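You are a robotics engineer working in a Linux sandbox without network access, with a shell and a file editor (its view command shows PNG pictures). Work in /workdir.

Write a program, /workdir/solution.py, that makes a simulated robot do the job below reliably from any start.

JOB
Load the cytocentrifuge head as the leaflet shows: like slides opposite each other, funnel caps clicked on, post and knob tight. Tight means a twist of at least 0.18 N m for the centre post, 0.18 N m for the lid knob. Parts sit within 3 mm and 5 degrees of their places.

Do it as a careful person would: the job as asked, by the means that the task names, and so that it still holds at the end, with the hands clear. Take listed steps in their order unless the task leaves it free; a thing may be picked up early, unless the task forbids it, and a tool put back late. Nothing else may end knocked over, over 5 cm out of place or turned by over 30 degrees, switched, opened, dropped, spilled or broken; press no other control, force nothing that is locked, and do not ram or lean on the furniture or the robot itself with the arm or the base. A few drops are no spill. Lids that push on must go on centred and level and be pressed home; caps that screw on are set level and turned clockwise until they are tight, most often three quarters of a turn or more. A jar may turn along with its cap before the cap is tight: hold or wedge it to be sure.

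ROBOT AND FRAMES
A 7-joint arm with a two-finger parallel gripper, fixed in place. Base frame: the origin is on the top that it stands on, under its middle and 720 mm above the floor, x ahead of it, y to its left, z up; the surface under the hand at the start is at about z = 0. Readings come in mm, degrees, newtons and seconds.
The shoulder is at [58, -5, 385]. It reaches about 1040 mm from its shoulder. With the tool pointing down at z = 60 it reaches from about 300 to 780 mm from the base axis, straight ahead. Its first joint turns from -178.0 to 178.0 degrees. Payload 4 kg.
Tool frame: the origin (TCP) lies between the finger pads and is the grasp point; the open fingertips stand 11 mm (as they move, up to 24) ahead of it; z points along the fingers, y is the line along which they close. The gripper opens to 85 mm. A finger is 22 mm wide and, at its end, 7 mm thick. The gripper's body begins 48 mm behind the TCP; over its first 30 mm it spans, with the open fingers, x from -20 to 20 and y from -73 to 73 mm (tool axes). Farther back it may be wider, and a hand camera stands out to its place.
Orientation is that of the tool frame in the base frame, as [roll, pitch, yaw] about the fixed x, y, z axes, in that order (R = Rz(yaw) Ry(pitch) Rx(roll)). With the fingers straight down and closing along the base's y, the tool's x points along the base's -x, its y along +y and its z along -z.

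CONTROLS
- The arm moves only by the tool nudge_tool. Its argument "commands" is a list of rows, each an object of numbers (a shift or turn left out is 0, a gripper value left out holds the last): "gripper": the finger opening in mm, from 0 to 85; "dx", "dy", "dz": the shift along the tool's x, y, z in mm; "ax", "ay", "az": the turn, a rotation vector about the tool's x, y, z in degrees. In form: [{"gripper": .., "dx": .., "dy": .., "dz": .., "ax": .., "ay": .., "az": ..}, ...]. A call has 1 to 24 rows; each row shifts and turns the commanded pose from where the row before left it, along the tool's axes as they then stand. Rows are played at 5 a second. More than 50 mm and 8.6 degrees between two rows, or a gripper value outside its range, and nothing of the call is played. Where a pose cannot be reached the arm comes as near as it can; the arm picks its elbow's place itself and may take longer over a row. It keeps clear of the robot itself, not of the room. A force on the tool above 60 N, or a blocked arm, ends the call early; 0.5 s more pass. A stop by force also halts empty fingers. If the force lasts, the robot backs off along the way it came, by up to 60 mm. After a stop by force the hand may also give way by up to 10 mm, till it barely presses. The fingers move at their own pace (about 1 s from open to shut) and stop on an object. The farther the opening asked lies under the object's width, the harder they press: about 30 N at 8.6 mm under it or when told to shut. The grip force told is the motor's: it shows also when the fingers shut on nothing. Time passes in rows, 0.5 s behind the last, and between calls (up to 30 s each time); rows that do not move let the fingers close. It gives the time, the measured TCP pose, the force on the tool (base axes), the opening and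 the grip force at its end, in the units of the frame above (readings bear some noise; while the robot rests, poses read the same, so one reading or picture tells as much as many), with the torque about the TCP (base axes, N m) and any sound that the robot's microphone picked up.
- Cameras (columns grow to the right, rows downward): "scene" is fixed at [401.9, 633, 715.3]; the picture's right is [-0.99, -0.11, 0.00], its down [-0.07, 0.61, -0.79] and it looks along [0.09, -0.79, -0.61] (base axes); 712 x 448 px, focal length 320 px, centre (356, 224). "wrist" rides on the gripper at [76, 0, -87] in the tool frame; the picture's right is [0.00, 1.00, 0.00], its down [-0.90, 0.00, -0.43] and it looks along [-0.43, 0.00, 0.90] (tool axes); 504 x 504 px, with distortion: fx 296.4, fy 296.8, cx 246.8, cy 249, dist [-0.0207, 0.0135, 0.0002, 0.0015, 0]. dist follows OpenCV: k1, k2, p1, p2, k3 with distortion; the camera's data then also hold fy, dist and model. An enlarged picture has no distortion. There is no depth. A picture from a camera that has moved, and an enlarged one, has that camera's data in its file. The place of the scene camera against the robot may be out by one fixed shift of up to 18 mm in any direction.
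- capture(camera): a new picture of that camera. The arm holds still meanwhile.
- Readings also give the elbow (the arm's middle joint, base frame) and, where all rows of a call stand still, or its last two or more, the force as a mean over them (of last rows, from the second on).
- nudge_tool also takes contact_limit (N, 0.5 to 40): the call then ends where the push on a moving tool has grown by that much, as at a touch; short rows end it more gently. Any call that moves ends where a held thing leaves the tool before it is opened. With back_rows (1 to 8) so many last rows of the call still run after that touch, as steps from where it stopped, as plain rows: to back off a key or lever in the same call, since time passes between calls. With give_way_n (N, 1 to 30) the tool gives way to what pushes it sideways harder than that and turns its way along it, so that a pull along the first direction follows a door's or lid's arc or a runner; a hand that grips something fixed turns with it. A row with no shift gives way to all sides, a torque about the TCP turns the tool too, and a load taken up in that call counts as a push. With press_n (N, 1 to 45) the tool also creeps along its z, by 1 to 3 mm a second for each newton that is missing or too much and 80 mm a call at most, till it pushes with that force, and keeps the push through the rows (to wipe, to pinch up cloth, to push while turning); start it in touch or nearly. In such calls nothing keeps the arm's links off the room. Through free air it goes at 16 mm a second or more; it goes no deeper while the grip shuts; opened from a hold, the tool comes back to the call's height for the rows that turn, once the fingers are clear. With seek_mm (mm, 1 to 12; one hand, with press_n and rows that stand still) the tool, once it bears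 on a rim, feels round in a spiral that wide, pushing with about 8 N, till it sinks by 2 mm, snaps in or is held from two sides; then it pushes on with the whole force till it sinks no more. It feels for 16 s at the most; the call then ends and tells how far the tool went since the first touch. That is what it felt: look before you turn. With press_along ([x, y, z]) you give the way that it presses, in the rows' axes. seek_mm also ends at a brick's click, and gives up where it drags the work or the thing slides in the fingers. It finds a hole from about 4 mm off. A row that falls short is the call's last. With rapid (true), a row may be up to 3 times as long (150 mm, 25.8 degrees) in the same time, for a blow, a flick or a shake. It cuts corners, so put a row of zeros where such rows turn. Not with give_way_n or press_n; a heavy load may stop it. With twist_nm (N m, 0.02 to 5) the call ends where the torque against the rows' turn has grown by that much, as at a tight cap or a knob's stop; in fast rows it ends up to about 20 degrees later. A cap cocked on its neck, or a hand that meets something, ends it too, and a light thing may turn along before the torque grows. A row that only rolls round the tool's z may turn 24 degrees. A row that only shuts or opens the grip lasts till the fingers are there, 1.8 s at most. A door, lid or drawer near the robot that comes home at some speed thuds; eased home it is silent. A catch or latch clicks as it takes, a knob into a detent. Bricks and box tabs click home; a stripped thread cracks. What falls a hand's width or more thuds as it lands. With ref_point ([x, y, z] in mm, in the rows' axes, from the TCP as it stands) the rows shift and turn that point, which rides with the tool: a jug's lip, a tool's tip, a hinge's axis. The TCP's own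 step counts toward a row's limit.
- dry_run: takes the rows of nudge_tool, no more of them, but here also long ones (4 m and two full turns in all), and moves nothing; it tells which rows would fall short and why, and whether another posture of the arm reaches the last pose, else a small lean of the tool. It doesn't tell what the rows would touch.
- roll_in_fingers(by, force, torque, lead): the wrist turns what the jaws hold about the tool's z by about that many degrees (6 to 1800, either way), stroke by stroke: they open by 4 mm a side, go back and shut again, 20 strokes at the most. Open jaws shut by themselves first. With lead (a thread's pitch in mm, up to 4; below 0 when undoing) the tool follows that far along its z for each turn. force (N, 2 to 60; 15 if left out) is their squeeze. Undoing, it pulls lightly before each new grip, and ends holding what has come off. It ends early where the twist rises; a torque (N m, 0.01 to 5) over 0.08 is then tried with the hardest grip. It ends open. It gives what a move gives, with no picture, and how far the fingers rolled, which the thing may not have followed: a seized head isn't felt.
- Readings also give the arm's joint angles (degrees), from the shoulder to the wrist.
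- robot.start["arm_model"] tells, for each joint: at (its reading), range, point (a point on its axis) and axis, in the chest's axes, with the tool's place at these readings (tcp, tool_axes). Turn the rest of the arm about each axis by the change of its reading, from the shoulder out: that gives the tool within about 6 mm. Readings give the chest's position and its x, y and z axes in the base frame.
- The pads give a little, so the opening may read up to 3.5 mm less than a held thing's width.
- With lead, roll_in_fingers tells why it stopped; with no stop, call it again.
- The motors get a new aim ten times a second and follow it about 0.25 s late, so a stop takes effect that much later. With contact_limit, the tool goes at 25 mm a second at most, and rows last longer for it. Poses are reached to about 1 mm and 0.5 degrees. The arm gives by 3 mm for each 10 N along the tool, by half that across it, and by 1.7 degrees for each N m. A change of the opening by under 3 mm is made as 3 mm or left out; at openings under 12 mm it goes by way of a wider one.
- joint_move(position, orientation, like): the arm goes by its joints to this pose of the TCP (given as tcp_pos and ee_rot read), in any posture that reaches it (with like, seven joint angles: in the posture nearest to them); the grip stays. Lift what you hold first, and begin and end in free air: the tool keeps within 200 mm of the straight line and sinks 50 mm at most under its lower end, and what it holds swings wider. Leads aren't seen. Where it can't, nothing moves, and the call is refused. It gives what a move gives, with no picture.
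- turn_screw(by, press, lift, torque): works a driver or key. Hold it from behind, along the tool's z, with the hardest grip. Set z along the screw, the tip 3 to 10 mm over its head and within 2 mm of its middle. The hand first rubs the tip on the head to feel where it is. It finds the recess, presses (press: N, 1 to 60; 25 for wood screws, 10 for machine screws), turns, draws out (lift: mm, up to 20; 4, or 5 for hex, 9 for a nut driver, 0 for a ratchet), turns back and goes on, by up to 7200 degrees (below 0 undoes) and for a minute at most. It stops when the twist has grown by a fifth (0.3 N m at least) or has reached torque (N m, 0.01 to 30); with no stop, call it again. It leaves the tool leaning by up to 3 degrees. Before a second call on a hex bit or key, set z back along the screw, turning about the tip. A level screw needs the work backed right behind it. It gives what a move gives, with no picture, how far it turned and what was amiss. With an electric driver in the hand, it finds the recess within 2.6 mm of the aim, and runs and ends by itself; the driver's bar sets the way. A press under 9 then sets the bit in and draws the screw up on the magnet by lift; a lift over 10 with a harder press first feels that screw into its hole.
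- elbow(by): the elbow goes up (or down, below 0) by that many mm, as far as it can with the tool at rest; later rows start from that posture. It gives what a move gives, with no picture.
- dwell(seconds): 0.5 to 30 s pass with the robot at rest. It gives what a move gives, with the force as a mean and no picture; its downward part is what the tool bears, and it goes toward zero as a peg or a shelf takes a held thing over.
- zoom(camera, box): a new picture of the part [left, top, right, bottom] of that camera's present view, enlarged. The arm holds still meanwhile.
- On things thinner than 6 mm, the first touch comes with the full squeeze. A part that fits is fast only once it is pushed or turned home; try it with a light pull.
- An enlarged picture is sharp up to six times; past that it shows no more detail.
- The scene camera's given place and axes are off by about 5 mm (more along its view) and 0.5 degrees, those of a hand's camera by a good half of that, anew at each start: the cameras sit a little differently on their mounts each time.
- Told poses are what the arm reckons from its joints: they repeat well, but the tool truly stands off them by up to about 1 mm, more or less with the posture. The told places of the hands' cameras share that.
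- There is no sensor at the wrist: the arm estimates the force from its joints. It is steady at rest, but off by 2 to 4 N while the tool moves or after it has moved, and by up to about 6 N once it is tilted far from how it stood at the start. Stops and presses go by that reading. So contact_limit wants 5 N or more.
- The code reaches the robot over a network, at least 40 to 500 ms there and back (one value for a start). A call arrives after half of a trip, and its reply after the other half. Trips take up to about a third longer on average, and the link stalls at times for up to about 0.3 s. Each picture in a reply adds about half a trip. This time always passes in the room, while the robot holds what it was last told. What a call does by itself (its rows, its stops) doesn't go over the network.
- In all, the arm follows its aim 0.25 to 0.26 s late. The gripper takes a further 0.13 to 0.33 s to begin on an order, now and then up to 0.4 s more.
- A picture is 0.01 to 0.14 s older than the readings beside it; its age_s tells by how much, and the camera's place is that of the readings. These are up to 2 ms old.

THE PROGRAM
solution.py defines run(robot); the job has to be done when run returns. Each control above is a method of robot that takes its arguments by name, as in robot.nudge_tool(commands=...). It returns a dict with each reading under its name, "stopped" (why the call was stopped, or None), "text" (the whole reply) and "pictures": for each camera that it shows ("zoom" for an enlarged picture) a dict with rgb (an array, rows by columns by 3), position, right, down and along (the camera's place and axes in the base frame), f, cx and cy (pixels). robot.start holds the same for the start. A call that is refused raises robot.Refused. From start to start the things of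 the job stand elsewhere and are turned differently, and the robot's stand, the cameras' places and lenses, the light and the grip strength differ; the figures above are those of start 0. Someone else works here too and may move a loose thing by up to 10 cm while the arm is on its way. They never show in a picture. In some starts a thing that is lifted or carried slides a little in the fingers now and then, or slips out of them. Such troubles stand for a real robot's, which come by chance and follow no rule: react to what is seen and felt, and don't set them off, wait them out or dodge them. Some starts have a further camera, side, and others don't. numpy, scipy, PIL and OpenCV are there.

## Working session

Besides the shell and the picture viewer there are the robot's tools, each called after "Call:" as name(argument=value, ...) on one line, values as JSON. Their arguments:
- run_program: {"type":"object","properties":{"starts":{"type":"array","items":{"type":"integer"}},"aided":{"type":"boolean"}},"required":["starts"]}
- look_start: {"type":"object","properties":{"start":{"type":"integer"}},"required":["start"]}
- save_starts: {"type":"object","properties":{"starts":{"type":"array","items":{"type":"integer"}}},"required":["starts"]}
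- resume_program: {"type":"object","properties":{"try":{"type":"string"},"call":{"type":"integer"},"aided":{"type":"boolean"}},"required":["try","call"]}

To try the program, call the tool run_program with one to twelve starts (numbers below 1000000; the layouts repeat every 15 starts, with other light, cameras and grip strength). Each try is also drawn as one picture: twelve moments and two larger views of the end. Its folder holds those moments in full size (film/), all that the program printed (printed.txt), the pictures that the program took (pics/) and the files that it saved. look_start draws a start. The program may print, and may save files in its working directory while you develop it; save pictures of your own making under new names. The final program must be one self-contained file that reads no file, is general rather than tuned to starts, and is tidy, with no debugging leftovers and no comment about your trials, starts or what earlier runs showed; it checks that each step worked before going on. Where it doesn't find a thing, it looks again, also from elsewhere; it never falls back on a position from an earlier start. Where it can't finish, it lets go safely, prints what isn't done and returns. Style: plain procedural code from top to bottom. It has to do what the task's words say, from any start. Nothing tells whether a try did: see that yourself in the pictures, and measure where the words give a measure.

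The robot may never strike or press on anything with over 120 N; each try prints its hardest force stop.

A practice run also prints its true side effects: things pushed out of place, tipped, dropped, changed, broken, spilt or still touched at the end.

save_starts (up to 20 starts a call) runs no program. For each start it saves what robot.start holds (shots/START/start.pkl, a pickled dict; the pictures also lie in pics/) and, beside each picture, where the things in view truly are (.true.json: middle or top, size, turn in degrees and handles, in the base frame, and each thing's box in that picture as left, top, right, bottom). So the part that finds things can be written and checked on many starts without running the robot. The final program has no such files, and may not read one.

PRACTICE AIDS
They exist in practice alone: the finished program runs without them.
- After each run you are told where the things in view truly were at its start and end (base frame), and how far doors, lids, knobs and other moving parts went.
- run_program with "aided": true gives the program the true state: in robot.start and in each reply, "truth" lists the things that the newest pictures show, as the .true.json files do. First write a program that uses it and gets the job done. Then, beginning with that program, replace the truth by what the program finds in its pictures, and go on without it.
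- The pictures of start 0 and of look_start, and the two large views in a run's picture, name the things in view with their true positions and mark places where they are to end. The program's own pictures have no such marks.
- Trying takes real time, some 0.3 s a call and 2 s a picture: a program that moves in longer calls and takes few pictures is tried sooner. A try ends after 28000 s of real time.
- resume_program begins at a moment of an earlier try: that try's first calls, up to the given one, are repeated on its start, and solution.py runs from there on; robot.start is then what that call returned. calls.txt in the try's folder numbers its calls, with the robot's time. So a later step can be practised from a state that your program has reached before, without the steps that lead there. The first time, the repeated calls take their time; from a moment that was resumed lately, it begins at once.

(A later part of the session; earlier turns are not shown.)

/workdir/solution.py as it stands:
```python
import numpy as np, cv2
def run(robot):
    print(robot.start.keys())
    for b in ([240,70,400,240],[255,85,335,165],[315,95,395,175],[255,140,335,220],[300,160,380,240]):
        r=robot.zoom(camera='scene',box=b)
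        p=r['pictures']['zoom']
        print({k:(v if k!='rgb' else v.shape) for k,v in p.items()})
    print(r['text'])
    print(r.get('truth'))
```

Call:
run_program(starts=[3], aided=true)

```text
start 3: the program ran to its end; ended at 1 s after 5 calls; force stops 0; side effects: none; picture: runs/002_start3/film.png
truly, at the start (base frame, mm): rotor bowl middle [581.0, 14.0, 26.0], turned 136.0 degrees; carrier plate middle [353.0, 131.0, 16.0], turned 131.0 degrees; slide clip middle [535.0, 212.0, 33.0], turned 131.0 degrees; cell slide middle [488.0, 171.0, 42.0], turned 131.0 degrees; sample funnel middle [937.0, -159.0, 37.0], turned 137.0 degrees; slide clip middle [489.0, 264.0, 33.0], turned 131.0 degrees; cell slide middle [396.0, 276.0, 42.0], turned 131.0 degrees; sample funnel middle [886.0, -112.0, 37.0], turned 137.0 degrees; slide clip middle [442.0, 317.0, 33.0], turned 131.0 degrees; cell slide middle [442.0, 223.0, 42.0], turned 131.0 degrees; sample funnel middle [834.0, -65.0, 37.0], turned 137.0 degrees; slide clip middle [396.0, 369.0, 33.0], turned 131.0 degrees; cell slide middle [349.0, 328.0, 42.0], turned 131.0 degrees; sample funnel middle [783.0, -17.0, 37.0], turned 137.0 degrees; rotor lid middle [765.0, -251.0, 52.0], turned 137.0 degrees; funnel cap middle [718.0, -73.0, 10.0], turned 137.0 degrees
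truly, at the end (base frame, mm): rotor bowl middle [581.0, 14.0, 26.0], turned 136.0 degrees; carrier plate middle [353.0, 131.0, 16.0], turned 131.0 degrees; slide clip middle [535.0, 212.0, 33.0], turned 131.0 degrees; cell slide middle [488.0, 171.0, 42.0], turned 131.0 degrees; sample funnel middle [937.0, -159.0, 37.0], turned 137.0 degrees; slide clip middle [489.0, 264.0, 33.0], turned 131.0 degrees; cell slide middle [396.0, 276.0, 42.0], turned 131.0 degrees; sample funnel middle [886.0, -112.0, 37.0], turned 137.0 degrees; slide clip middle [442.0, 317.0, 33.0], turned 131.0 degrees; cell slide middle [442.0, 223.0, 42.0], turned 131.0 degrees; sample funnel middle [834.0, -65.0, 37.0], turned 137.0 degrees; slide clip middle [396.0, 369.0, 33.0], turned 131.0 degrees; cell slide middle [349.0, 328.0, 42.0], turned 131.0 degrees; sample funnel middle [783.0, -17.0, 37.0], turned 137.0 degrees; rotor lid middle [765.0, -251.0, 52.0], turned 137.0 degrees; funnel cap middle [718.0, -73.0, 10.0], turned 137.0 degrees
 3)}
{'position': array([397.2, 487.2, 711.3]), 'right': array([-0.9771,  0.2126,  0.    ]), 'down': array([ 0.1685,  0.7744, -0.6098]), 'along': array([-0.1296, -0.5959, -0.7925]), 'f': 1703.6, 'cx': 445.6, 'cy': 358.4, 'age_s': 0.141, 'rgb': (448, 712, 3)}
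5.60 times; it has an f, cx and cy of its own
[{'name': 'rotor bowl', 'centre': [581.0, 14.0, 26.0], 'size': [201.0, 201.0, 52.0], 'yaw': 136.0, 'tilt': 0, 'foot_top_z': [0.0, 52.0]}, {'name': 'carrier plate', 'centre': [353.0, 131.0, 16.0], 'size': [172.0, 172.0, 24.0], 'yaw': 131.0, 'tilt': 0, 'foot_top_z': [4.0, 28.0]}, {'name': 'slide clip', 'centre': [535.0, 212.0, 33.0], 'size': [34.0, 16.0, 58.0], 'yaw': 131.0, 'tilt': 0, 'foot_top_z': [4.0, 62.0]}, {'name': 'cell slide', 'centre': [488.0, 171.0, 42.0], 'size': [26.0, 1.0, 76.0], 'yaw': 131.0, 'tilt': 1, 'foot_top_z': [4.0, 80.0]}, {'name': 'sample funnel', 'centre': [937.0, -159.0, 37.0], 'size': [26.0, 32.0, 66.0], 'yaw': 137.0, 'tilt': 0, 'foot_top_z': [4.0, 70.0]}, {'name': 'slide clip', 'centre': [489.0, 264.0, 33.0], 'size': [34.0, 16.0, 58.0], 'yaw': 131.0, 'tilt': 0, 'foot_top_z': [4.0, 62.0]}, {'name': 'cell slide', 'centre': [396.0, 276.0, 42.0], 'size': [26.0, 1.0, 76.0], 'yaw': 131.0, 'tilt': 1, 'foot_top_z': [4.0, 80.0]}, {'name': 'sample funnel', 'centre': [886.0, -112.0, 37.0], 'size': [26.0, 32.0, 66.0], 'yaw': 137.0, 'tilt': 0, 'foot_top_z': [4.0, 70.0]}, {'name': 'slide clip', 'centre': [442.0, 317.0, 33.0], 'size': [34.0, 16.0, 58.0], 'yaw': 131.0, 'tilt': 0, 'foot_top_z': [4.0, 62.0]}, {'name': 'cell slide', 'centre': [442.0, 223.0, 42.0], 'size': [26.0, 1.0, 76.0], 'yaw': 131.0, 'tilt': 1, 'foot_top_z': [4.0, 80.0]}, {'name': 'sample funnel', 'centre': [834.0, -65.0, 37.0], 'size': [26.0, 32.0, 66.0], 'yaw': 137.0, 'tilt': 0, 'foot_top_z': [4.0, 70.0]}, {'name': 'slide clip', 'centre': [396.0, 369.0, 33.0], 'size': [34.0, 16.0, 58.0], 'yaw': 131.0, 'tilt': 0, 'foot_top_z': [4.0, 62.0]}, {'name': 'cell slide', 'centre': [349.0, 328.0, 42.0], 'size': [26.0, 1.0, 76.0], 'yaw': 131.0, 'tilt': 1, 'foot_top_z':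 [4.0, 80.0]}, {'name': 'sample funnel', 'centre': [783.0, -17.0, 37.0], 'size': [26.0, 32.0, 66.0], 'yaw': 137.0, 'tilt': 0, 'foot_top_z': [4.0, 70.0]}, {'name': 'rotor lid', 'centre': [765.0, -251.0, 52.0], 'size': [191.0, 191.0, 95.0], 'yaw': 137.0, 'tilt': 0, 'foot_top_z': [4.0, 99.0]}, {'name': 'funnel cap', 'centre': [718.0, -73.0, 10.0], 'size': [28.0, 28.0, 12.0], 'yaw': 137.0, 'tilt': 0, 'foot_top_z': [4.0, 16.0]}]
```

```bash
cd /workdir; ls -R runs/002_start3; cat runs/002_start3/calls.txt; head -c 1500 runs/002_start3/printed.txt
```

```text
runs/002_start3:
calls.txt
film
film.png
pics
printed.txt
solution.py

runs/002_start3/film:
00_0s.png
01_0s.png
02_0s.png
03_0s.png
04_0s.png
05_0s.png
06_1s.png
07_1s.png
08_1s.png
09_1s.png
10_1s.png
11_1s.png

runs/002_start3/pics:
000_scene.json
000_scene.png
000_wrist.json
000_wrist.png
001_zoom.json
001_zoom.png
002_zoom.json
002_zoom.png
003_zoom.json
003_zoom.png
004_zoom.json
004_zoom.png
005_zoom.json
005_zoom.png
1 0.1 s zoom
2 0.2 s zoom
3 0.4 s zoom
4 0.6 s zoom
5 0.7 s zoom
dict_keys(['stopped', 'text', 'clock', 'tcp_pos', 'ee_rot', 'ft_force', 'ft_torque', 'opening', 'grasp_force', 'joint angles', 'elbow', 'chest position', 'chest axes', 'truth', 'pictures', 'arm_model'])
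{'position': array([397.2, 487.2, 711.3]), 'right': array([-0.9771,  0.2126,  0.    ]), 'down': array([ 0.1685,  0.7744, -0.6098]), 'along': array([-0.1296, -0.5959, -0.7925]), 'f': 801.7, 'cx': 450.9, 'cy': 405.8, 'age_s': 0.116, 'rgb': (448, 712, 3)}
{'position': array([397.2, 487.2, 711.3]), 'right': array([-0.9771,  0.2126,  0.    ]), 'down': array([ 0.1685,  0.7744, -0.6098]), 'along': array([-0.1296, -0.5959, -0.7925]), 'f': 1703.6, 'cx': 697.6, 'cy': 778.4, 'age_s': 0.119, 'rgb': (448, 712, 3)}
{'position': array([397.2, 487.2, 711.3]), 'right': array([-0.9771,  0.2126,  0.    ]), 'down': array([ 0.1685,  0.7744, -0.6098]), 'along': array([-0.1296, -0.5959, -0.7925]), 'f': 1703.6, 'cx': 361.6, 'cy': 722.4, 'age_s': 0.122, 'rgb': (448, 712, 3)}
{'position': array([397.2, 487.2, 711.3]), 'right': array([-0.9771,  0.2126,  0.    ]), 'down': array([ 0.1685,  0.7744, -0.6098]), 'along': array([-0.1296, -0.5959, -0.7925]), 'f': 1703.6, 'cx': 697.6, 'cy': 470.4, 'age_s': 0.125, 'rgb': (448, 712, 3)}
{'position': array([397.2, 487.2, 711.3]), 'right': array([-0.9771,  0.2126,  0.    ]), 'down': array([ 0.1685,  0.7744, -0.6098]), 'along': array([-0.1296, -0.5959, -0.7925]), 'f': 1703.6, 'cx': 445.6, 'cy': 358.4, 'age_s': 0.141, 'rgb': (448, 712, 3)}
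5.60 times; it has an f, cx 
```

```bash
cd /workdir; cat > mont.py <<'E'
import sys,cv2,numpy as np
# mont.py out cols scale files...
out=sys.argv[1]; cols=int(sys.argv[2]); sc=float(sys.argv[3]); fs=sys.argv[4:]
ims=[cv2.imread(f) for f in fs]
ims=[cv2.resize(i,None,fx=sc,fy=sc,interpolation=cv2.INTER_AREA if sc<1 else cv2.INTER_CUBIC) for i in ims]
h=max(i.shape[0] for i in ims); w=max(i.shape[1] for i in ims)
rows=(len(ims)+cols-1)//cols
M=np.zeros((rows*h,cols*w,3),np.uint8)
for k,i in enumerate(ims):
    r,c=divmod(k,cols); M[r*h:r*h+i.shape[0],c*w:c*w+i.shape[1]]=i
    cv2.putText(M,fs[k].split('/')[-1][:-4],(c*w+3,r*h+14),0,0.45,(0,255,255),1)
cv2.imwrite(out,M)
E
python3 mont.py v/a.png 2 1.1 runs/002_start3/pics/00[2-5]_zoom.png
```

```text
(no output)
```

View /workdir/v/a.png

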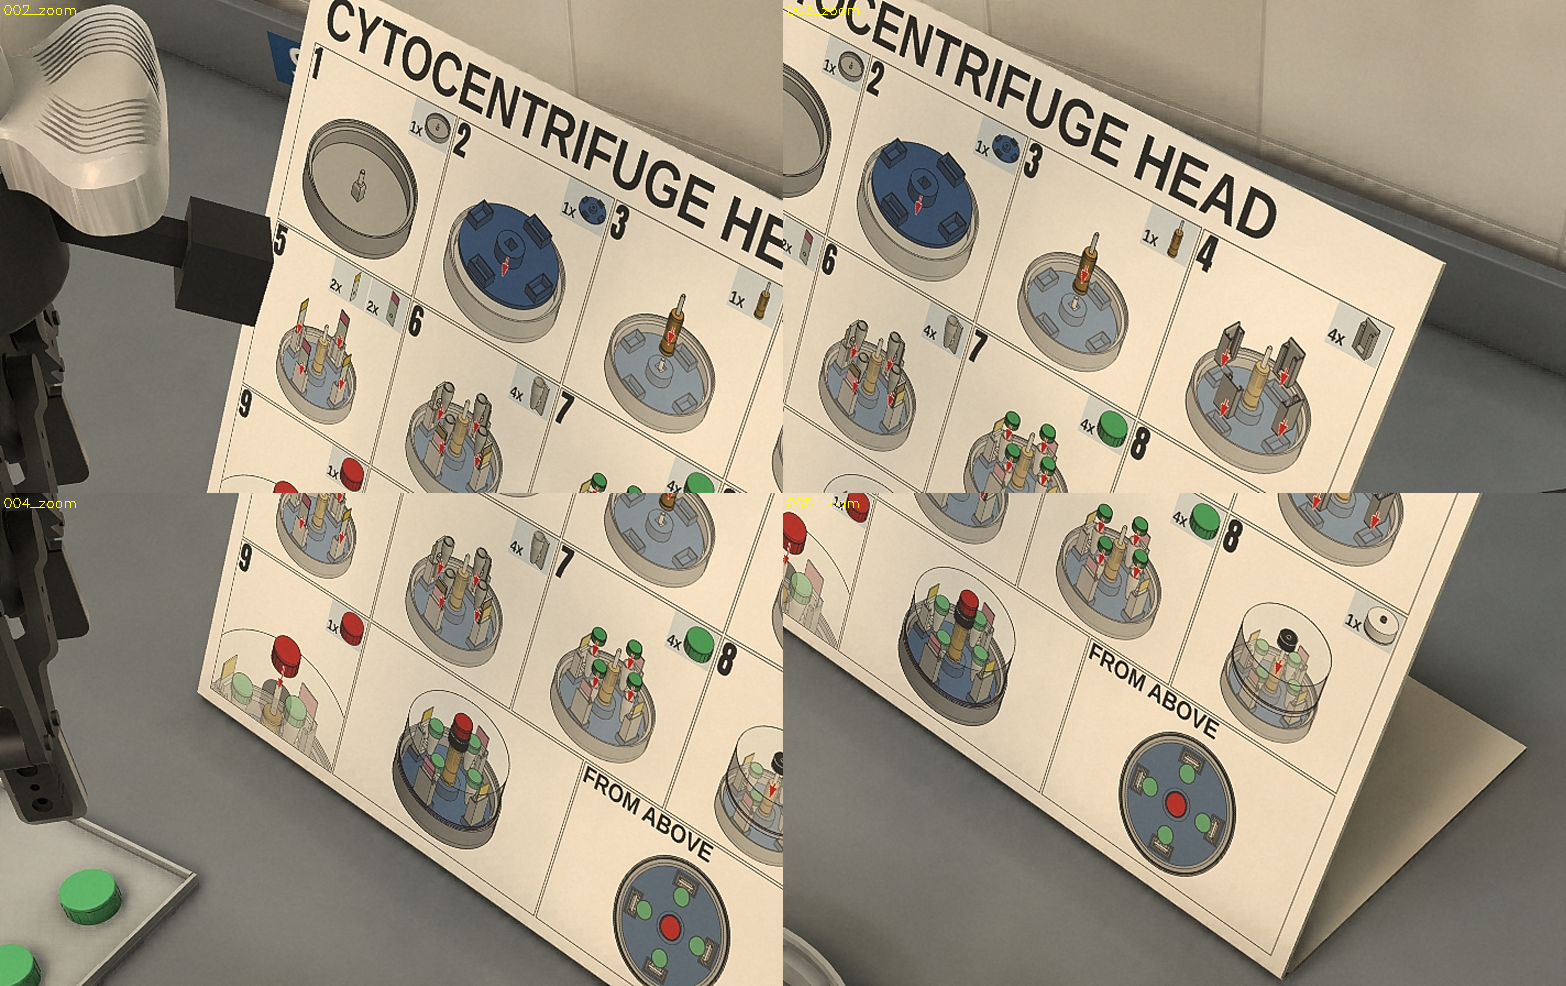

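```bash
cd /workdir; cat > lib0.py <<'E'
import numpy as np, cv2, math, time
from scipy.spatial.transform import Rotation as Rot
class S: pass
st=S()
def note(r):
    if 'tcp_pos' in r:
        st.pos=np.array(r['tcp_pos'],float); st.R=Rot.from_euler('xyz',r['ee_rot'],degrees=True).as_matrix(); st.r=r
    return r
def down(yaw,tilt=0.0):
    """tool x (camera side) points along yaw; tilt>0 leans the fingers' tips towards the camera side"""
    c,s=math.cos(math.radians(yaw)),math.sin(math.radians(yaw))
    R=np.array([[c,s,0],[s,-c,0],[0,0,-1.0]])
    return R@Rot.from_euler('y',tilt,degrees=True).as_matrix()
def rows_to(p0,R0,p1,R1,step=45,turn=8,n=None):
    rv=Rot.from_matrix(R0.T@R1).as_rotvec(degrees=True)
    n=n or max(1,int(math.ceil(max(np.linalg.norm(p1-p0)/step,np.linalg.norm(rv)/turn))))
    rows=[];R=R0.copy()
    for i in range(n):
        d=R.T@(p1-p0)/n
        rows.append(dict(dx=float(d[0]),dy=float(d[1]),dz=float(d[2]),ax=float(rv[0]/n),ay=float(rv[1]/n),az=float(rv[2]/n)))
        R=R@Rot.from_rotvec(rv/n,degrees=True).as_matrix()
    return rows
def goto(robot,p,R=None,step=45,grip=None,**kw):
    R=st.R if R is None else R
    rows=rows_to(st.pos,st.R,np.array(p,float),R,step)
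    if grip is not None: rows[0]['gripper']=grip
    while rows:
        r=note(robot.nudge_tool(commands=rows[:24],**kw)); rows=rows[24:]
        if r['stopped']: print('STOP',r['stopped']); break
    return r
CAM=np.array([76,0,-87.]); ALONG=np.array([-0.43,0,0.9027])
def view(robot,target,yaw,dist,elev=64.5):
    """camera looks at target from the yaw side, elev degrees over the horizon"""
    R=down(yaw,elev-64.5)
    p=np.array(target,float)-R@(CAM+ALONG*dist)
    r=goto(robot,p,R)
    print('view',np.round(p),np.round(st.pos-p,1),st.r['joint angles'])
    return r
E
cat lib0.py > solution.py; cat >> solution.py <<'E'
def run(robot):
    note(robot.start)
    T=robot.start['truth']
    r=goto(robot,st.pos+[0,0,20]); print(r['text'],list(r['pictures']))
    def z(h=126,cx=247,cy=249): robot.zoom(camera='wrist',box=[cx-h,cy-h,cx+h,cy+h])
    bowl=np.array(T[0]['centre'])
    view(robot,bowl,180,330); robot.capture(camera='wrist');z(50)
    view(robot,T[1]['centre'],180,330); robot.capture(camera='wrist');z(90)
    clip=T[5]['centre']; sl=T[6]['centre']; fun=T[13]['centre']
    view(robot,clip,221,230); z(50)
    view(robot,clip,221,230,88); z(50)
    view(robot,clip,131,230); z(50)
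    view(robot,sl,131,230); z(60)
    view(robot,sl,221,230); z(60)
    view(robot,clip,41,230); z(50)
    view(robot,sl,41,230); z(60)
    goto(robot,st.pos+[0,0,100])
    view(robot,fun,47,230); z(50)
    view(robot,fun,137,230); z(50)
    view(robot,fun,137,230,40); z(50)
    view(robot,fun,227,230); z(50)
    view(robot,fun,227,230,88); z(50)
    view(robot,T[15]['centre'],180,230); z(42)
    goto(robot,st.pos+[0,0,100])
    view(robot,T[14]['centre'],180,300); z(120)
E
```

```text
(no output)
```

Call:
run_program(starts=[9], aided=true)

```text
start 9: the program ran to its end; ended at 46 s after 37 calls; force stops 0; side effects: none; picture: runs/003_start9/film.png
truly, at the start (base frame, mm): rotor bowl middle [500.0, -72.0, 26.0], turned 138.0 degrees; carrier plate middle [298.0, 54.0, 16.0], turned 137.0 degrees; slide clip middle [471.0, 153.0, 33.0], turned 137.0 degrees; cell slide middle [429.0, 108.0, 42.0], turned 137.0 degrees; sample funnel middle [865.0, -255.0, 37.0], turned 137.0 degrees; slide clip middle [419.0, 201.0, 33.0], turned 137.0 degrees; cell slide middle [326.0, 203.0, 42.0], turned 137.0 degrees; sample funnel middle [814.0, -208.0, 37.0], turned 137.0 degrees; slide clip middle [368.0, 248.0, 33.0], turned 137.0 degrees; cell slide middle [377.0, 155.0, 42.0], turned 137.0 degrees; sample funnel middle [762.0, -160.0, 37.0], turned 137.0 degrees; slide clip middle [317.0, 296.0, 33.0], turned 137.0 degrees; cell slide middle [274.0, 250.0, 42.0], turned 137.0 degrees; sample funnel middle [711.0, -113.0, 37.0], turned 137.0 degrees; rotor lid middle [693.0, -347.0, 52.0], turned 137.0 degrees; funnel cap middle [646.0, -168.0, 10.0], turned 137.0 degrees
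truly, at the end (base frame, mm): rotor bowl middle [500.0, -72.0, 26.0], turned 138.0 degrees; carrier plate middle [298.0, 54.0, 16.0], turned 137.0 degrees; slide clip middle [471.0, 153.0, 33.0], turned 137.0 degrees; cell slide middle [429.0, 108.0, 42.0], turned 137.0 degrees; sample funnel middle [865.0, -255.0, 37.0], turned 137.0 degrees; slide clip middle [419.0, 201.0, 33.0], turned 137.0 degrees; cell slide middle [326.0, 203.0, 42.0], turned 137.0 degrees; sample funnel middle [814.0, -208.0, 37.0], turned 137.0 degrees; slide clip middle [368.0, 248.0, 33.0], turned 137.0 degrees; cell slide middle [377.0, 155.0, 42.0], turned 137.0 degrees; sample funnel middle [762.0, -160.0, 37.0], turned 137.0 degrees; slide clip middle [317.0, 296.0, 33.0], turned 137.0 degrees; cell slide middle [274.0, 250.0, 42.0], turned 137.0 degrees; sample funnel middle [711.0, -113.0, 37.0], turned 137.0 degrees; rotor lid middle [693.0, -347.0, 52.0], turned 137.0 degrees; funnel cap middle [646.0, -168.0, 10.0], turned 137.0 degrees
clock: 1.3
tcp_pos: [508.7, -211.2, 285.4]
ee_rot: [-180.0, 0.0, 180.0]
ft_force: [-0.6, -0.5, -0.5]
ft_torque: [0.02, -0.1, -0.01]
opening: 85.1
grasp_force: 0.0
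joint angles: [-5.8, 33.4, 31.5, 87.9, -18.7, 64.0, -138.7]
elbow: [292.1, -30.1, 733.8]
joints allow a turn about the tool's z of: [70.0, -360.0]
chest position: [-0.0, 0.1, 384.7]
chest axes: [[1.0, 0.0, 0.0], [0.0, 1.0, 0.0], [0.0, 0.0, 1.0]] []
view [434. -72. 237.] [ 0.8 -0.7  0. ] [12.5, 24.6, 31.8, 114.1, -17.8, 46.0, -150.5]
view [232.  54. 227.] [ 22.5 -13.2   1.3] [71.3, 6.2, 66.4, 145.1, -10.6, 32.8, -176.1]
view [402. 186. 154.] [-0.1  0.9 -0.4] [51.9, 36.7, 33.1, 117.3, -33.7, 35.8, -134.7]
view [439. 219. 153.] [-0.3 -1.3  0.1] [50.8, 54.8, 34.9, 82.3, -21.9, 74.4, -151.4]
view [404. 218. 154.] [4.6 1.  0.1] [72.6, 95.5, 113.9, 109.9, -83.8, 117.2, -175.5]
view [311. 220. 163.] [94.8 -1.7 -8.8] [72.7, 95.3, 113.7, 110.4, -83.5, 117.2, -175.5]
view [309. 188. 163.] [ 0.6 -0.9  0.1] [87.7, 77.7, 103.9, 132.0, -71.7, 91.9, -92.7]
view [436. 216. 154.] [-1.1  0.2  0.1] [74.2, 64.9, 80.6, 109.7, -68.5, 73.5, 71.1]
view [343. 218. 163.] [-0.5 -0.2 -0.2] [87.0, 61.0, 85.0, 124.2, -68.1, 70.3, 73.3]
view [727. -96. 158.] [ 0.5  1.9 -0. ] [11.5, 74.2, 69.6, 47.6, -64.5, 86.1, 79.5]
view [694. -97. 158.] [-0.6 -1.1 -0.3] [12.6, 68.1, 59.4, 58.5, -54.7, 78.4, 173.1]
view [659. -65. 137.] [ 0.3 -0.6 -0.3] [31.9, 57.9, 51.4, 95.4, -51.7, 30.3, 175.3]
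view [ 695. -130.  158.] [-9.1 15.4 -5.2] [-37.9, 86.7, -96.2, 68.1, 93.3, 91.9, 175.6]
view [729. -93. 157.] [-43.1 -20.7  -4. ] [-37.9, 86.6, -96.1, 68.2, 93.2, 91.8, 175.6]
view [ 623. -168.  131.] [-0.9  0.1  0.3] [-45.6, 88.4, -95.4, 72.6, 90.2, 95.9, 152.8]
view [ 640. -347.  236.] [-6.3 57.9 -2. ] [-46.8, 82.1, -104.8, 50.7, 93.3, 106.5, 175.3]
```

```bash
cd /workdir; ls runs/003_start9/pics/*.png | tr '\n' ' '; P=runs/003_start9/pics; L=($(ls $P/*.png | tail -n +3)); python3 mont.py v/a.png 3 1 ${L[@]:0:9}; python3 mont.py v/b.png 3 1 ${L[@]:9:9}
```

```text
runs/003_start9/pics/000_scene.png runs/003_start9/pics/000_wrist.png runs/003_start9/pics/003_wrist.png runs/003_start9/pics/004_zoom.png runs/003_start9/pics/007_wrist.png runs/003_start9/pics/008_zoom.png runs/003_start9/pics/010_zoom.png runs/003_start9/pics/012_zoom.png runs/003_start9/pics/015_zoom.png runs/003_start9/pics/017_zoom.png runs/003_start9/pics/019_zoom.png runs/003_start9/pics/022_zoom.png runs/003_start9/pics/024_zoom.png runs/003_start9/pics/028_zoom.png runs/003_start9/pics/030_zoom.png runs/003_start9/pics/033_zoom.png runs/003_start9/pics/035_zoom.png runs/003_start9/pics/037_zoom.png runs/003_start9/pics/040_zoom.png runs/003_start9/pics/043_zoom.png 
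```

View /workdir/v/a.png

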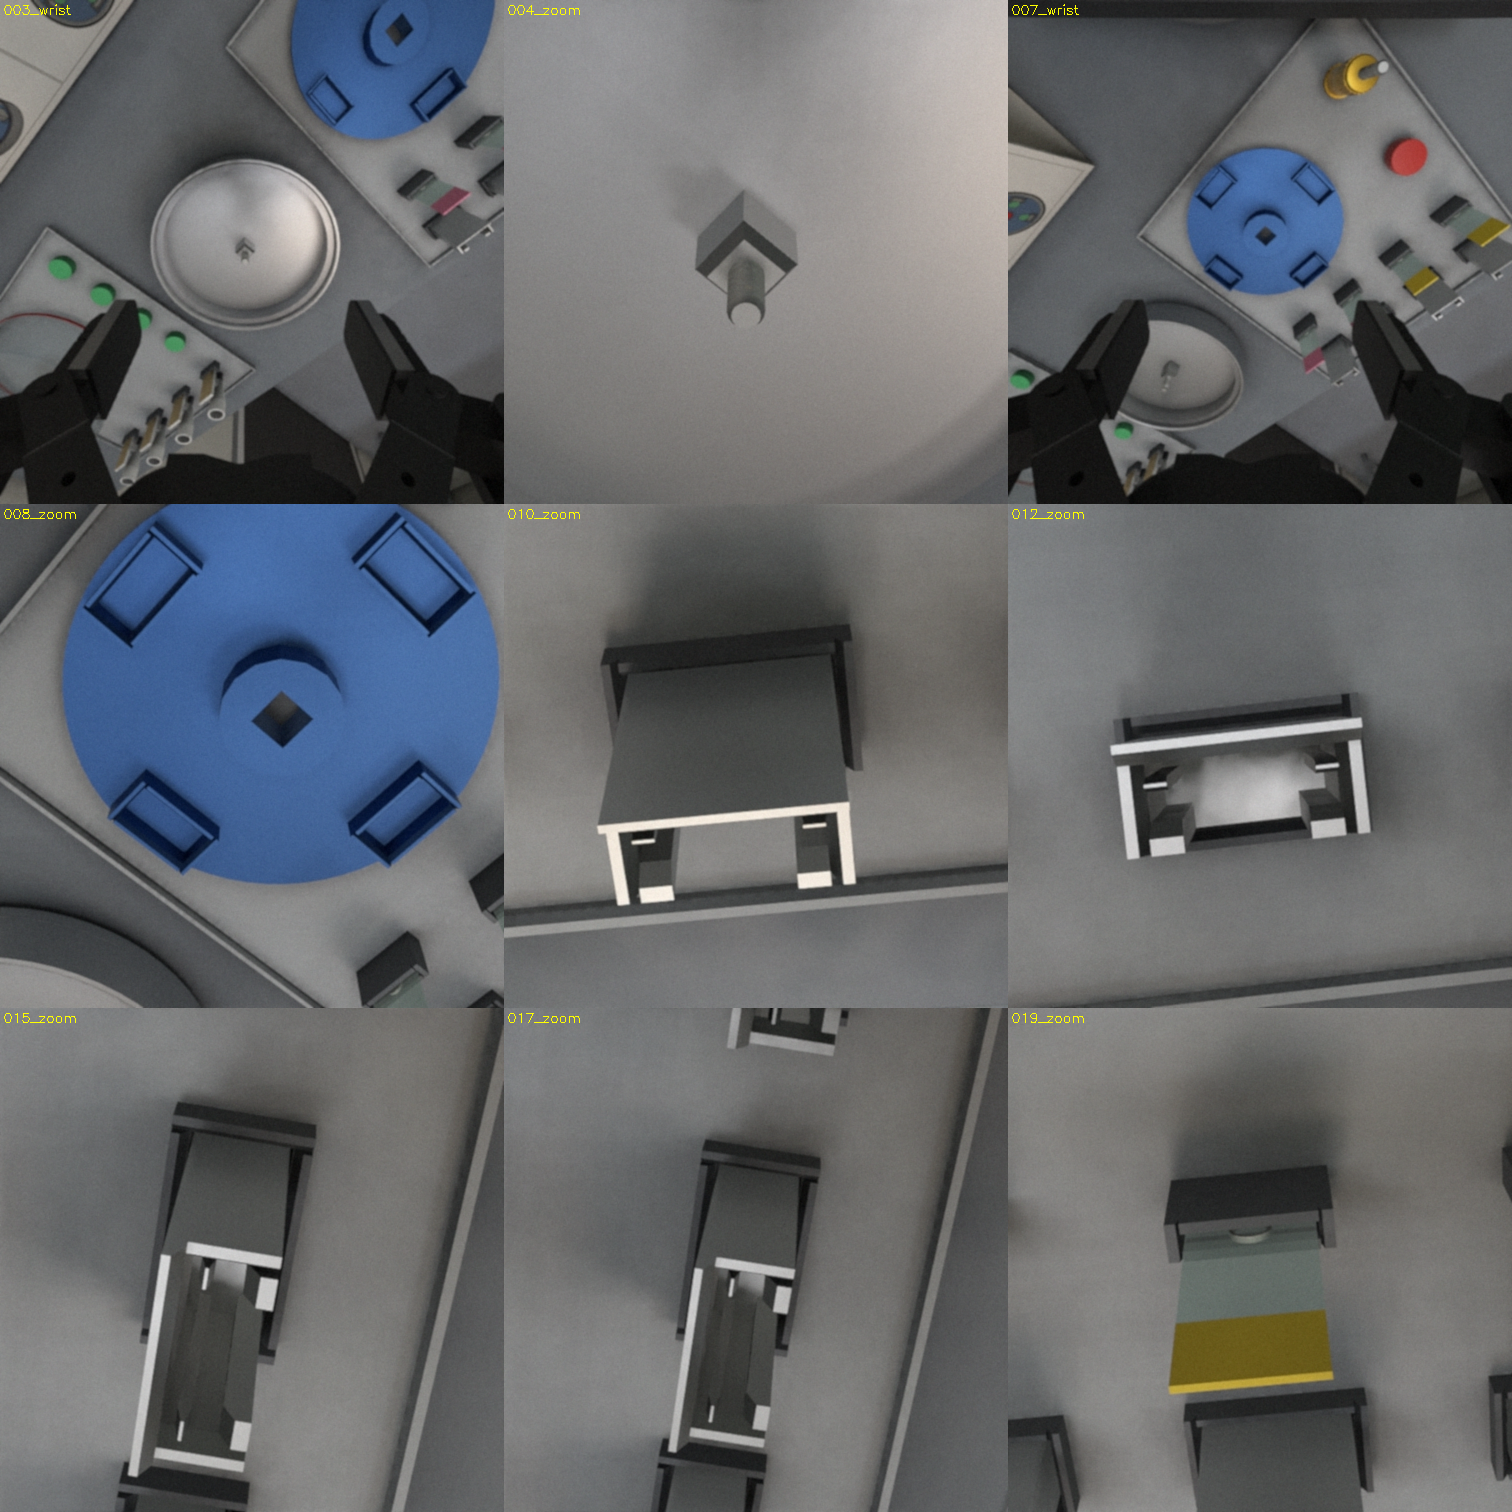

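View /workdir/v/b.png

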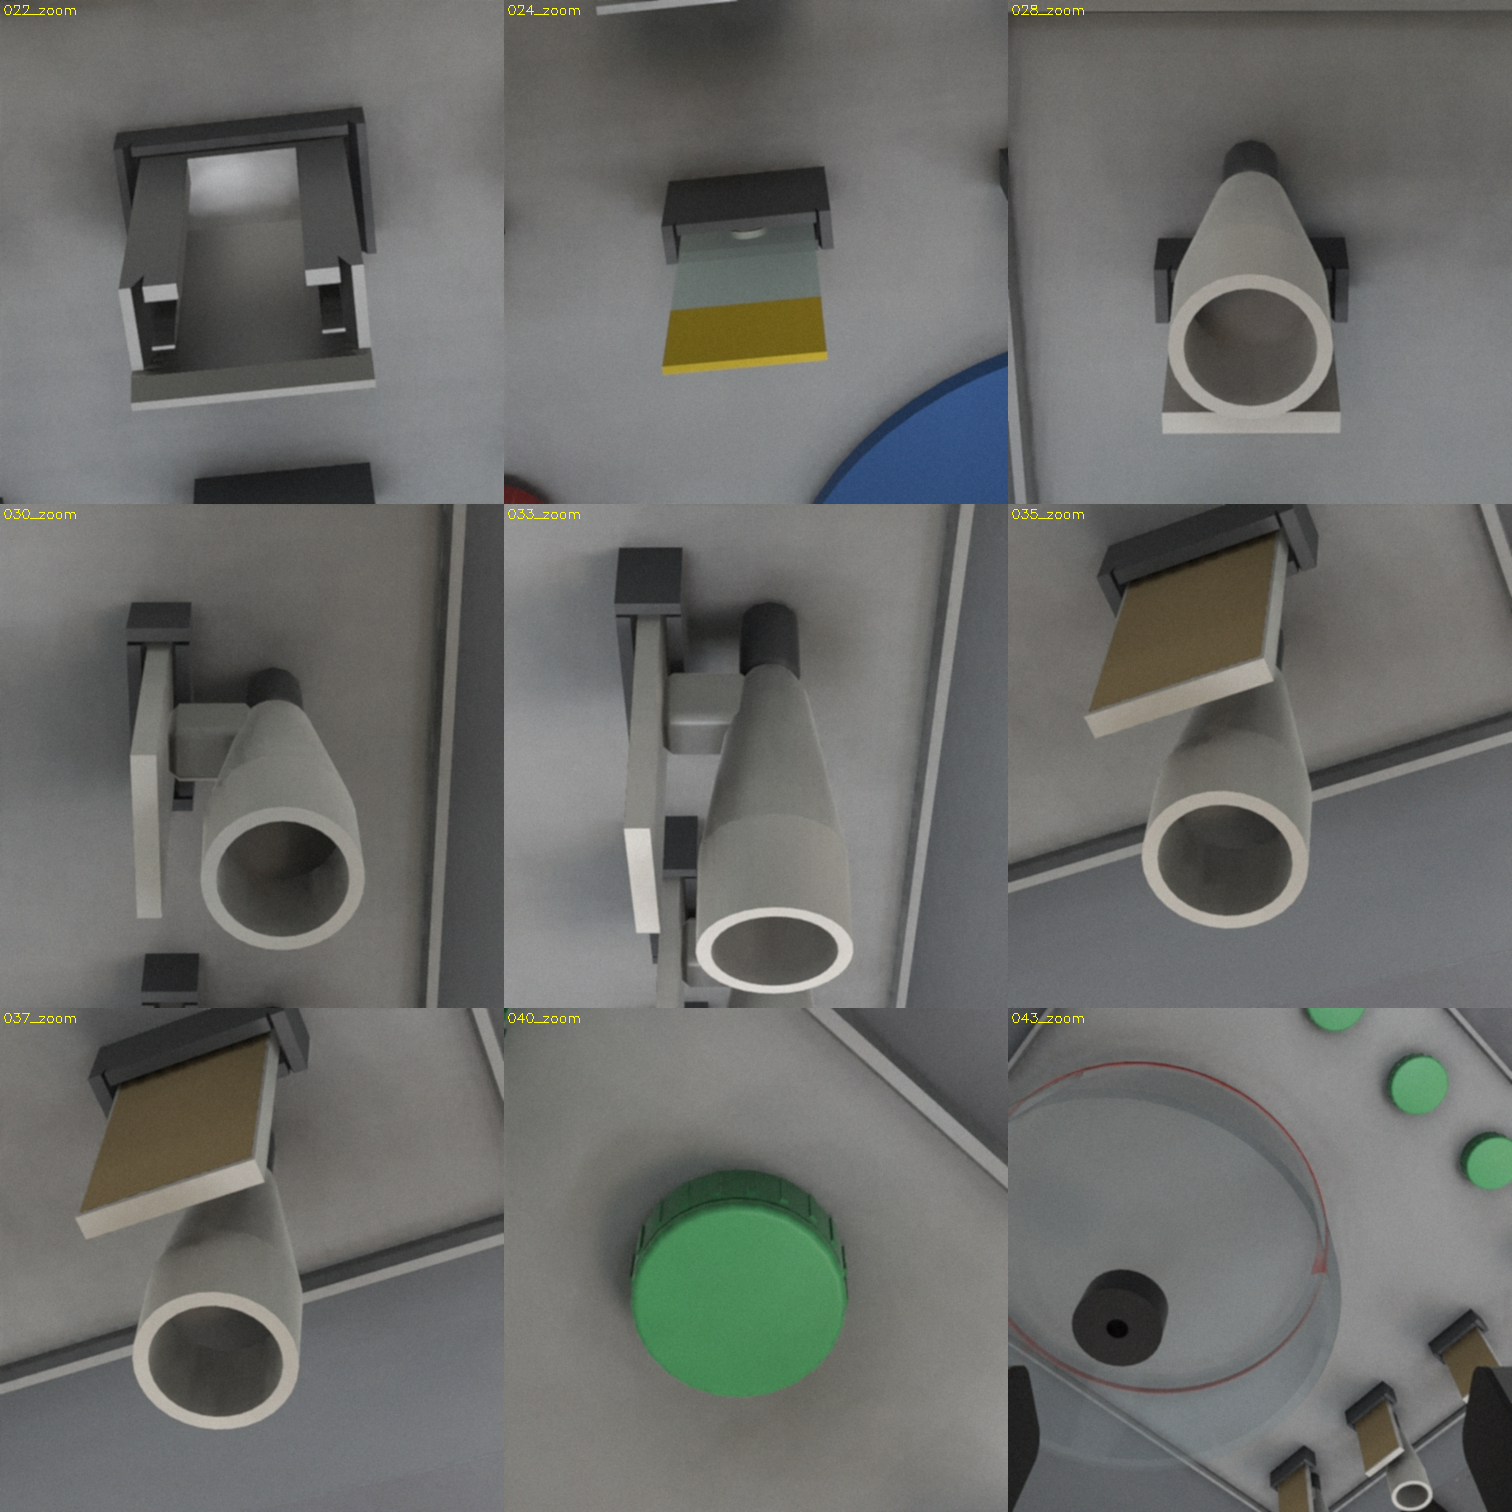

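```bash
cd /workdir; cat lib0.py > solution.py; cat >> solution.py <<'E'
def run(robot):
    note(robot.start)
    def show(tag): print(tag,st.r['tcp_pos'],st.r['ee_rot'],st.r['ft_force'],st.r['joint angles'],st.r['clock'])
    def nd(**k):
        note(robot.nudge_tool(commands=[k])); show(str(k))
    goto(robot,[520,-50,250]); show('go')
    note(robot.elbow(by=200)); show('elbow')
    nd(dx=0)
    nd(dx=0)
    for k in range(3): nd(dx=0.3)
    for k in range(3): nd(dx=-0.3)
    for k in range(3): nd(dy=1)
    nd(dy=-3)
    nd(dz=20);nd(dz=20);nd(dz=-20);nd(dz=-20)
    note(robot.dwell(seconds=1)); show('dwell')
    for k in range(2): nd(az=0.3)
    for k in range(2): nd(ax=0.3)
    for y in (240,300,360,420,480):
        goto(robot,[520,-50,250],down(y)); show(y)
    for y in (420,360): goto(robot,[520,-50,250],down(y))
    goto(robot,[700,-50,150]); show('far')
    goto(robot,[770,-50,150]); show('far')
    goto(robot,[350,100,150]); show('near')
    print(robot.dry_run(commands=[dict(dx=-150)])['text'])
    for g in (85,60,40,30,20,10,0):
        note(robot.nudge_tool(commands=[dict(gripper=g)])); print(g,st.r['opening'],st.r['grasp_force'],st.r['clock'])
        robot.capture(camera='wrist')
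E
```

```text
(no output)
```

Call:
run_program(starts=[9])

```text
start 9: the program ran to its end; ended at 52 s after 48 calls; force stops 0; side effects: none; picture: runs/004_start9/film.png
truly, at the start (base frame, mm): rotor bowl middle [500.0, -72.0, 26.0], turned 138.0 degrees; carrier plate middle [298.0, 54.0, 16.0], turned 137.0 degrees; slide clip middle [471.0, 153.0, 33.0], turned 137.0 degrees; cell slide middle [429.0, 108.0, 42.0], turned 137.0 degrees; sample funnel middle [865.0, -255.0, 37.0], turned 137.0 degrees; slide clip middle [419.0, 201.0, 33.0], turned 137.0 degrees; cell slide middle [326.0, 203.0, 42.0], turned 137.0 degrees; sample funnel middle [814.0, -208.0, 37.0], turned 137.0 degrees; slide clip middle [368.0, 248.0, 33.0], turned 137.0 degrees; cell slide middle [377.0, 155.0, 42.0], turned 137.0 degrees; sample funnel middle [762.0, -160.0, 37.0], turned 137.0 degrees; slide clip middle [317.0, 296.0, 33.0], turned 137.0 degrees; cell slide middle [274.0, 250.0, 42.0], turned 137.0 degrees; sample funnel middle [711.0, -113.0, 37.0], turned 137.0 degrees; rotor lid middle [693.0, -347.0, 52.0], turned 137.0 degrees; funnel cap middle [646.0, -168.0, 10.0], turned 137.0 degrees
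truly, at the end (base frame, mm): rotor bowl middle [500.0, -72.0, 26.0], turned 138.0 degrees; carrier plate middle [298.0, 54.0, 16.0], turned 137.0 degrees; slide clip middle [471.0, 153.0, 33.0], turned 137.0 degrees; cell slide middle [429.0, 108.0, 42.0], turned 137.0 degrees; sample funnel middle [865.0, -255.0, 37.0], turned 137.0 degrees; slide clip middle [419.0, 201.0, 33.0], turned 137.0 degrees; cell slide middle [326.0, 203.0, 42.0], turned 137.0 degrees; sample funnel middle [814.0, -208.0, 37.0], turned 137.0 degrees; slide clip middle [368.0, 248.0, 33.0], turned 137.0 degrees; cell slide middle [377.0, 155.0, 42.0], turned 137.0 degrees; sample funnel middle [762.0, -160.0, 37.0], turned 137.0 degrees; slide clip middle [317.0, 296.0, 33.0], turned 137.0 degrees; cell slide middle [274.0, 250.0, 42.0], turned 137.0 degrees; sample funnel middle [711.0, -113.0, 37.0], turned 137.0 degrees; rotor lid middle [693.0, -347.0, 52.0], turned 137.0 degrees; funnel cap middle [646.0, -168.0, 10.0], turned 137.0 degrees
11.6
{'dy': -3} [519.6, -49.9, 250.2] [-180.0, 0.0, 180.0] [-0.5, 0.1, -0.2] [7.1, 30.7, 20.1, 97.4, -12.6, 54.1, -162.2] 12.4
{'dz': 20} [519.6, -50.0, 230.3] [-180.0, 0.0, 180.0] [-0.2, 1.1, 1.7] [6.9, 32.5, 19.8, 98.8, -13.5, 51.1, -161.4] 13.2
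{'dz': 20} [519.7, -50.0, 210.3] [-180.0, 0.0, 180.0] [-1.2, 0.0, 0.6] [6.5, 34.3, 19.3, 100.1, -14.5, 48.1, -160.6] 14.0
{'dz': -20} [519.5, -50.1, 230.4] [-180.0, 0.1, -179.9] [-1.4, -1.3, -0.7] [7.1, 32.5, 20.1, 98.9, -13.7, 50.9, -161.1] 14.8
{'dz': -20} [519.8, -50.1, 250.6] [-180.0, 0.1, 180.0] [-2.6, -1.3, -0.4] [7.6, 30.8, 20.9, 97.5, -13.0, 54.1, -161.8] 15.6
dwell [519.7, -50.2, 250.0] [-180.0, 0.0, 180.0] [-2.6, -1.3, -0.3] [7.6, 30.8, 20.9, 97.4, -13.0, 54.1, -161.8] 17.2
{'az': 0.3} [519.7, -50.2, 250.1] [-180.0, 0.0, 180.0] [-2.6, -1.2, -0.3] [7.6, 30.8, 20.9, 97.4, -13.0, 54.1, -161.8] 18.0
{'az': 0.3} [519.7, -50.2, 250.0] [180.0, 0.0, 179.5] [-2.7, -1.1, -0.6] [7.7, 30.8, 21.0, 97.5, -13.1, 54.1, -162.2] 18.8
{'ax': 0.3} [519.7, -50.2, 250.0] [180.0, 0.0, 179.5] [-2.8, -1.1, -0.6] [7.7, 30.8, 21.0, 97.5, -13.1, 54.1, -162.2] 19.6
{'ax': 0.3} [519.9, -50.2, 250.1] [-179.5, 0.0, 179.5] [-2.9, -0.6, -0.4] [8.2, 30.9, 21.3, 97.4, -12.7, 54.1, -162.7] 20.4
240 [519.7, -49.9, 250.0] [179.9, -0.2, -120.0] [-0.8, 0.3, -0.7] [-3.0, 30.2, 4.8, 96.8, -2.7, 53.3, -111.2] 22.6
300 [520.0, -50.4, 250.3] [-180.0, 0.0, -59.9] [-0.5, -1.0, -0.6] [-13.9, 30.9, -11.2, 96.4, 7.1, 53.4, -59.9] 24.8
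360 [520.0, -50.6, 251.0] [179.9, -0.1, 0.0] [-1.0, -1.2, -0.3] [-24.2, 33.2, -27.1, 96.1, 17.8, 55.0, -9.5] 27.0
420 [519.6, -49.3, 250.1] [180.0, -0.4, 59.7] [0.1, -0.3, -0.3] [-33.6, 37.4, -43.0, 96.0, 28.9, 58.0, 40.6] 29.2
480 [520.5, -50.2, 249.5] [180.0, 0.0, 120.4] [-1.6, 0.0, 0.5] [-40.4, 43.9, -57.9, 95.3, 40.7, 64.3, 91.4] 31.4
far [700.8, -50.7, 149.8] [-179.9, 0.3, 0.4] [-1.3, 0.8, 0.3] [-13.5, 61.6, -22.4, 56.3, 21.5, 65.9, -6.4] 37.4
far [769.4, -50.1, 149.9] [-179.9, 0.1, 0.4] [-2.5, -0.9, -0.8] [-8.1, 74.0, -21.3, 26.0, 20.5, 81.8, -0.7] 38.5
near [350.8, 101.1, 149.8] [-179.9, -0.2, 0.4] [-0.9, -1.4, -1.2] [6.4, 29.8, -16.6, 131.3, 23.1, 21.3, -42.1] 41.6
would fall short: row 1 (row 1: joint 4 at its end (1 is at the shoulder); short by 64.0 mm and 0.0 degrees; no clear posture reaches the last pose from here; it does with the tool turned by [-15.0, 0.0, 0.0] degrees about the base axes)
85 85.1 0.0 42.5
60 60.5 0.1 44.0
40 40.5 0.1 46.0
30 30.4 0.1 47.4
20 20.5 0.0 49.1
10 10.3 0.0 50.5
0 0.0 28.7 51.9
```

```bash
cd /workdir; cat runs/004*/printed.txt | head -32
```

```text
go [520.0, -49.7, 250.5] [-179.9, 0.0, 180.0] [-0.8, -0.5, -0.4] [14.5, 32.2, 31.3, 97.7, -19.5, 55.6, -155.9] 1.6
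elbow [520.0, -50.1, 250.4] [-180.0, 0.0, 180.0] [-0.8, -0.4, -0.1] [7.1, 30.7, 20.0, 97.4, -12.5, 54.1, -162.3] 2.8
{'dx': 0} [519.9, -50.0, 250.4] [-180.0, 0.0, 180.0] [-0.7, -0.4, -0.1] [7.1, 30.7, 20.1, 97.4, -12.5, 54.1, -162.3] 3.6
{'dx': 0} [519.9, -50.0, 250.4] [-180.0, 0.0, 180.0] [-0.8, -0.5, 0.0] [7.1, 30.7, 20.1, 97.4, -12.5, 54.1, -162.3] 4.4
{'dx': 0.3} [519.9, -50.1, 250.4] [-180.0, 0.0, 180.0] [-0.7, -0.4, -0.1] [7.1, 30.7, 20.1, 97.4, -12.5, 54.1, -162.3] 5.2
{'dx': 0.3} [519.9, -50.1, 250.4] [-180.0, 0.0, 180.0] [-0.7, -0.5, -0.1] [7.1, 30.7, 20.1, 97.4, -12.5, 54.1, -162.3] 6.0
{'dx': 0.3} [518.6, -49.7, 250.3] [-180.0, 0.0, 180.0] [-0.7, -0.4, -0.3] [7.2, 30.6, 20.1, 97.6, -12.5, 54.0, -162.3] 6.8
{'dx': -0.3} [518.6, -49.8, 250.4] [-180.0, 0.0, 180.0] [-0.8, -0.4, -0.2] [7.2, 30.6, 20.1, 97.6, -12.5, 54.0, -162.3] 7.6
{'dx': -0.3} [519.9, -50.0, 250.6] [-180.0, 0.0, 180.0] [-0.9, 0.1, -0.5] [7.1, 30.7, 20.1, 97.4, -12.5, 54.1, -162.3] 8.4
{'dx': -0.3} [519.9, -50.0, 250.6] [-180.0, 0.0, 180.0] [-0.9, 0.1, -0.5] [7.1, 30.7, 20.1, 97.4, -12.5, 54.1, -162.3] 9.2
{'dy': 1} [520.0, -49.1, 250.3] [-180.0, 0.0, 180.0] [-0.4, -0.2, -0.6] [7.3, 30.7, 20.1, 97.4, -12.5, 54.1, -162.4] 10.0
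{'dy': 1} [520.3, -47.9, 250.3] [-180.0, 0.0, 180.0] [0.0, 0.1, -0.8] [7.4, 30.7, 20.1, 97.4, -12.5, 54.1, -162.5] 10.8
{'dy': 1} [519.3, -46.7, 250.2] [-180.0, 0.0, 180.0] [0.2, -0.5, -0.6] [7.6, 30.7, 20.1, 97.6, -12.5, 53.9, -162.6] 11.6
{'dy': -3} [519.6, -49.9, 250.2] [-180.0, 0.0, 180.0] [-0.5, 0.1, -0.2] [7.1, 30.7, 20.1, 97.4, -12.6, 54.1, -162.2] 12.4
{'dz': 20} [519.6, -50.0, 230.3] [-180.0, 0.0, 180.0] [-0.2, 1.1, 1.7] [6.9, 32.5, 19.8, 98.8, -13.5, 51.1, -161.4] 13.2
{'dz': 20} [519.7, -50.0, 210.3] [-180.0, 0.0, 180.0] [-1.2, 0.0, 0.6] [6.5, 34.3, 19.3, 100.1, -14.5, 48.1, -160.6] 14.0
{'dz': -20} [519.5, -50.1, 230.4] [-180.0, 0.1, -179.9] [-1.4, -1.3, -0.7] [7.1, 32.5, 20.1, 98.9, -13.7, 50.9, -161.1] 14.8
{'dz': -20} [519.8, -50.1, 250.6] [-180.0, 0.1, 180.0] [-2.6, -1.3, -0.4] [7.6, 30.8, 20.9, 97.5, -13.0, 54.1, -161.8] 15.6
dwell [519.7, -50.2, 250.0] [-180.0, 0.0, 180.0] [-2.6, -1.3, -0.3] [7.6, 30.8, 20.9, 97.4, -13.0, 54.1, -161.8] 17.2
{'az': 0.3} [519.7, -50.2, 250.1] [-180.0, 0.0, 180.0] [-2.6, -1.2, -0.3] [7.6, 30.8, 20.9, 97.4, -13.0, 54.1, -161.8] 18.0
{'az': 0.3} [519.7, -50.2, 250.0] [180.0, 0.0, 179.5] [-2.7, -1.1, -0.6] [7.7, 30.8, 21.0, 97.5, -13.1, 54.1, -162.2] 18.8
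{'ax': 0.3} [519.7, -50.2, 250.0] [180.0, 0.0, 179.5] [-2.8, -1.1, -0.6] [7.7, 30.8, 21.0, 97.5, -13.1, 54.1, -162.2] 19.6
{'ax': 0.3} [519.9, -50.2, 250.1] [-179.5, 0.0, 179.5] [-2.9, -0.6, -0.4] [8.2, 30.9, 21.3, 97.4, -12.7, 54.1, -162.7] 20.4
240 [519.7, -49.9, 250.0] [179.9, -0.2, -120.0] [-0.8, 0.3, -0.7] [-3.0, 30.2, 4.8, 96.8, -2.7, 53.3, -111.2] 22.6
300 [520.0, -50.4, 250.3] [-180.0, 0.0, -59.9] [-0.5, -1.0, -0.6] [-13.9, 30.9, -11.2, 96.4, 7.1, 53.4, -59.9] 24.8
360 [520.0, -50.6, 251.0] [179.9, -0.1, 0.0] [-1.0, -1.2, -0.3] [-24.2, 33.2, -27.1, 96.1, 17.8, 55.0, -9.5] 27.0
420 [519.6, -49.3, 250.1] [180.0, -0.4, 59.7] [0.1, -0.3, -0.3] [-33.6, 37.4, -43.0, 96.0, 28.9, 58.0, 40.6] 29.2
480 [520.5, -50.2, 249.5] [180.0, 0.0, 120.4] [-1.6, 0.0, 0.5] [-40.4, 43.9, -57.9, 95.3, 40.7, 64.3, 91.4] 31.4
far [700.8, -50.7, 149.8] [-179.9, 0.3, 0.4] [-1.3, 0.8, 0.3] [-13.5, 61.6, -22.4, 56.3, 21.5, 65.9, -6.4] 37.4
far [769.4, -50.1, 149.9] [-179.9, 0.1, 0.4] [-2.5, -0.9, -0.8] [-8.1, 74.0, -21.3, 26.0, 20.5, 81.8, -0.7] 38.5
near [350.8, 101.1, 149.8] [-179.9, -0.2, 0.4] [-0.9, -1.4, -1.2] [6.4, 29.8, -16.6, 131.3, 23.1, 21.3, -42.1] 41.6
would fall short: row 1 (row 1: joint 4 at its end (1 is at the shoulder); short by 64.0 mm and 0.0 degrees; no clear posture reaches the last pose from here; it does with the tool turned by [-15.0, 0.0, 0.0] degrees about the base axes)
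```

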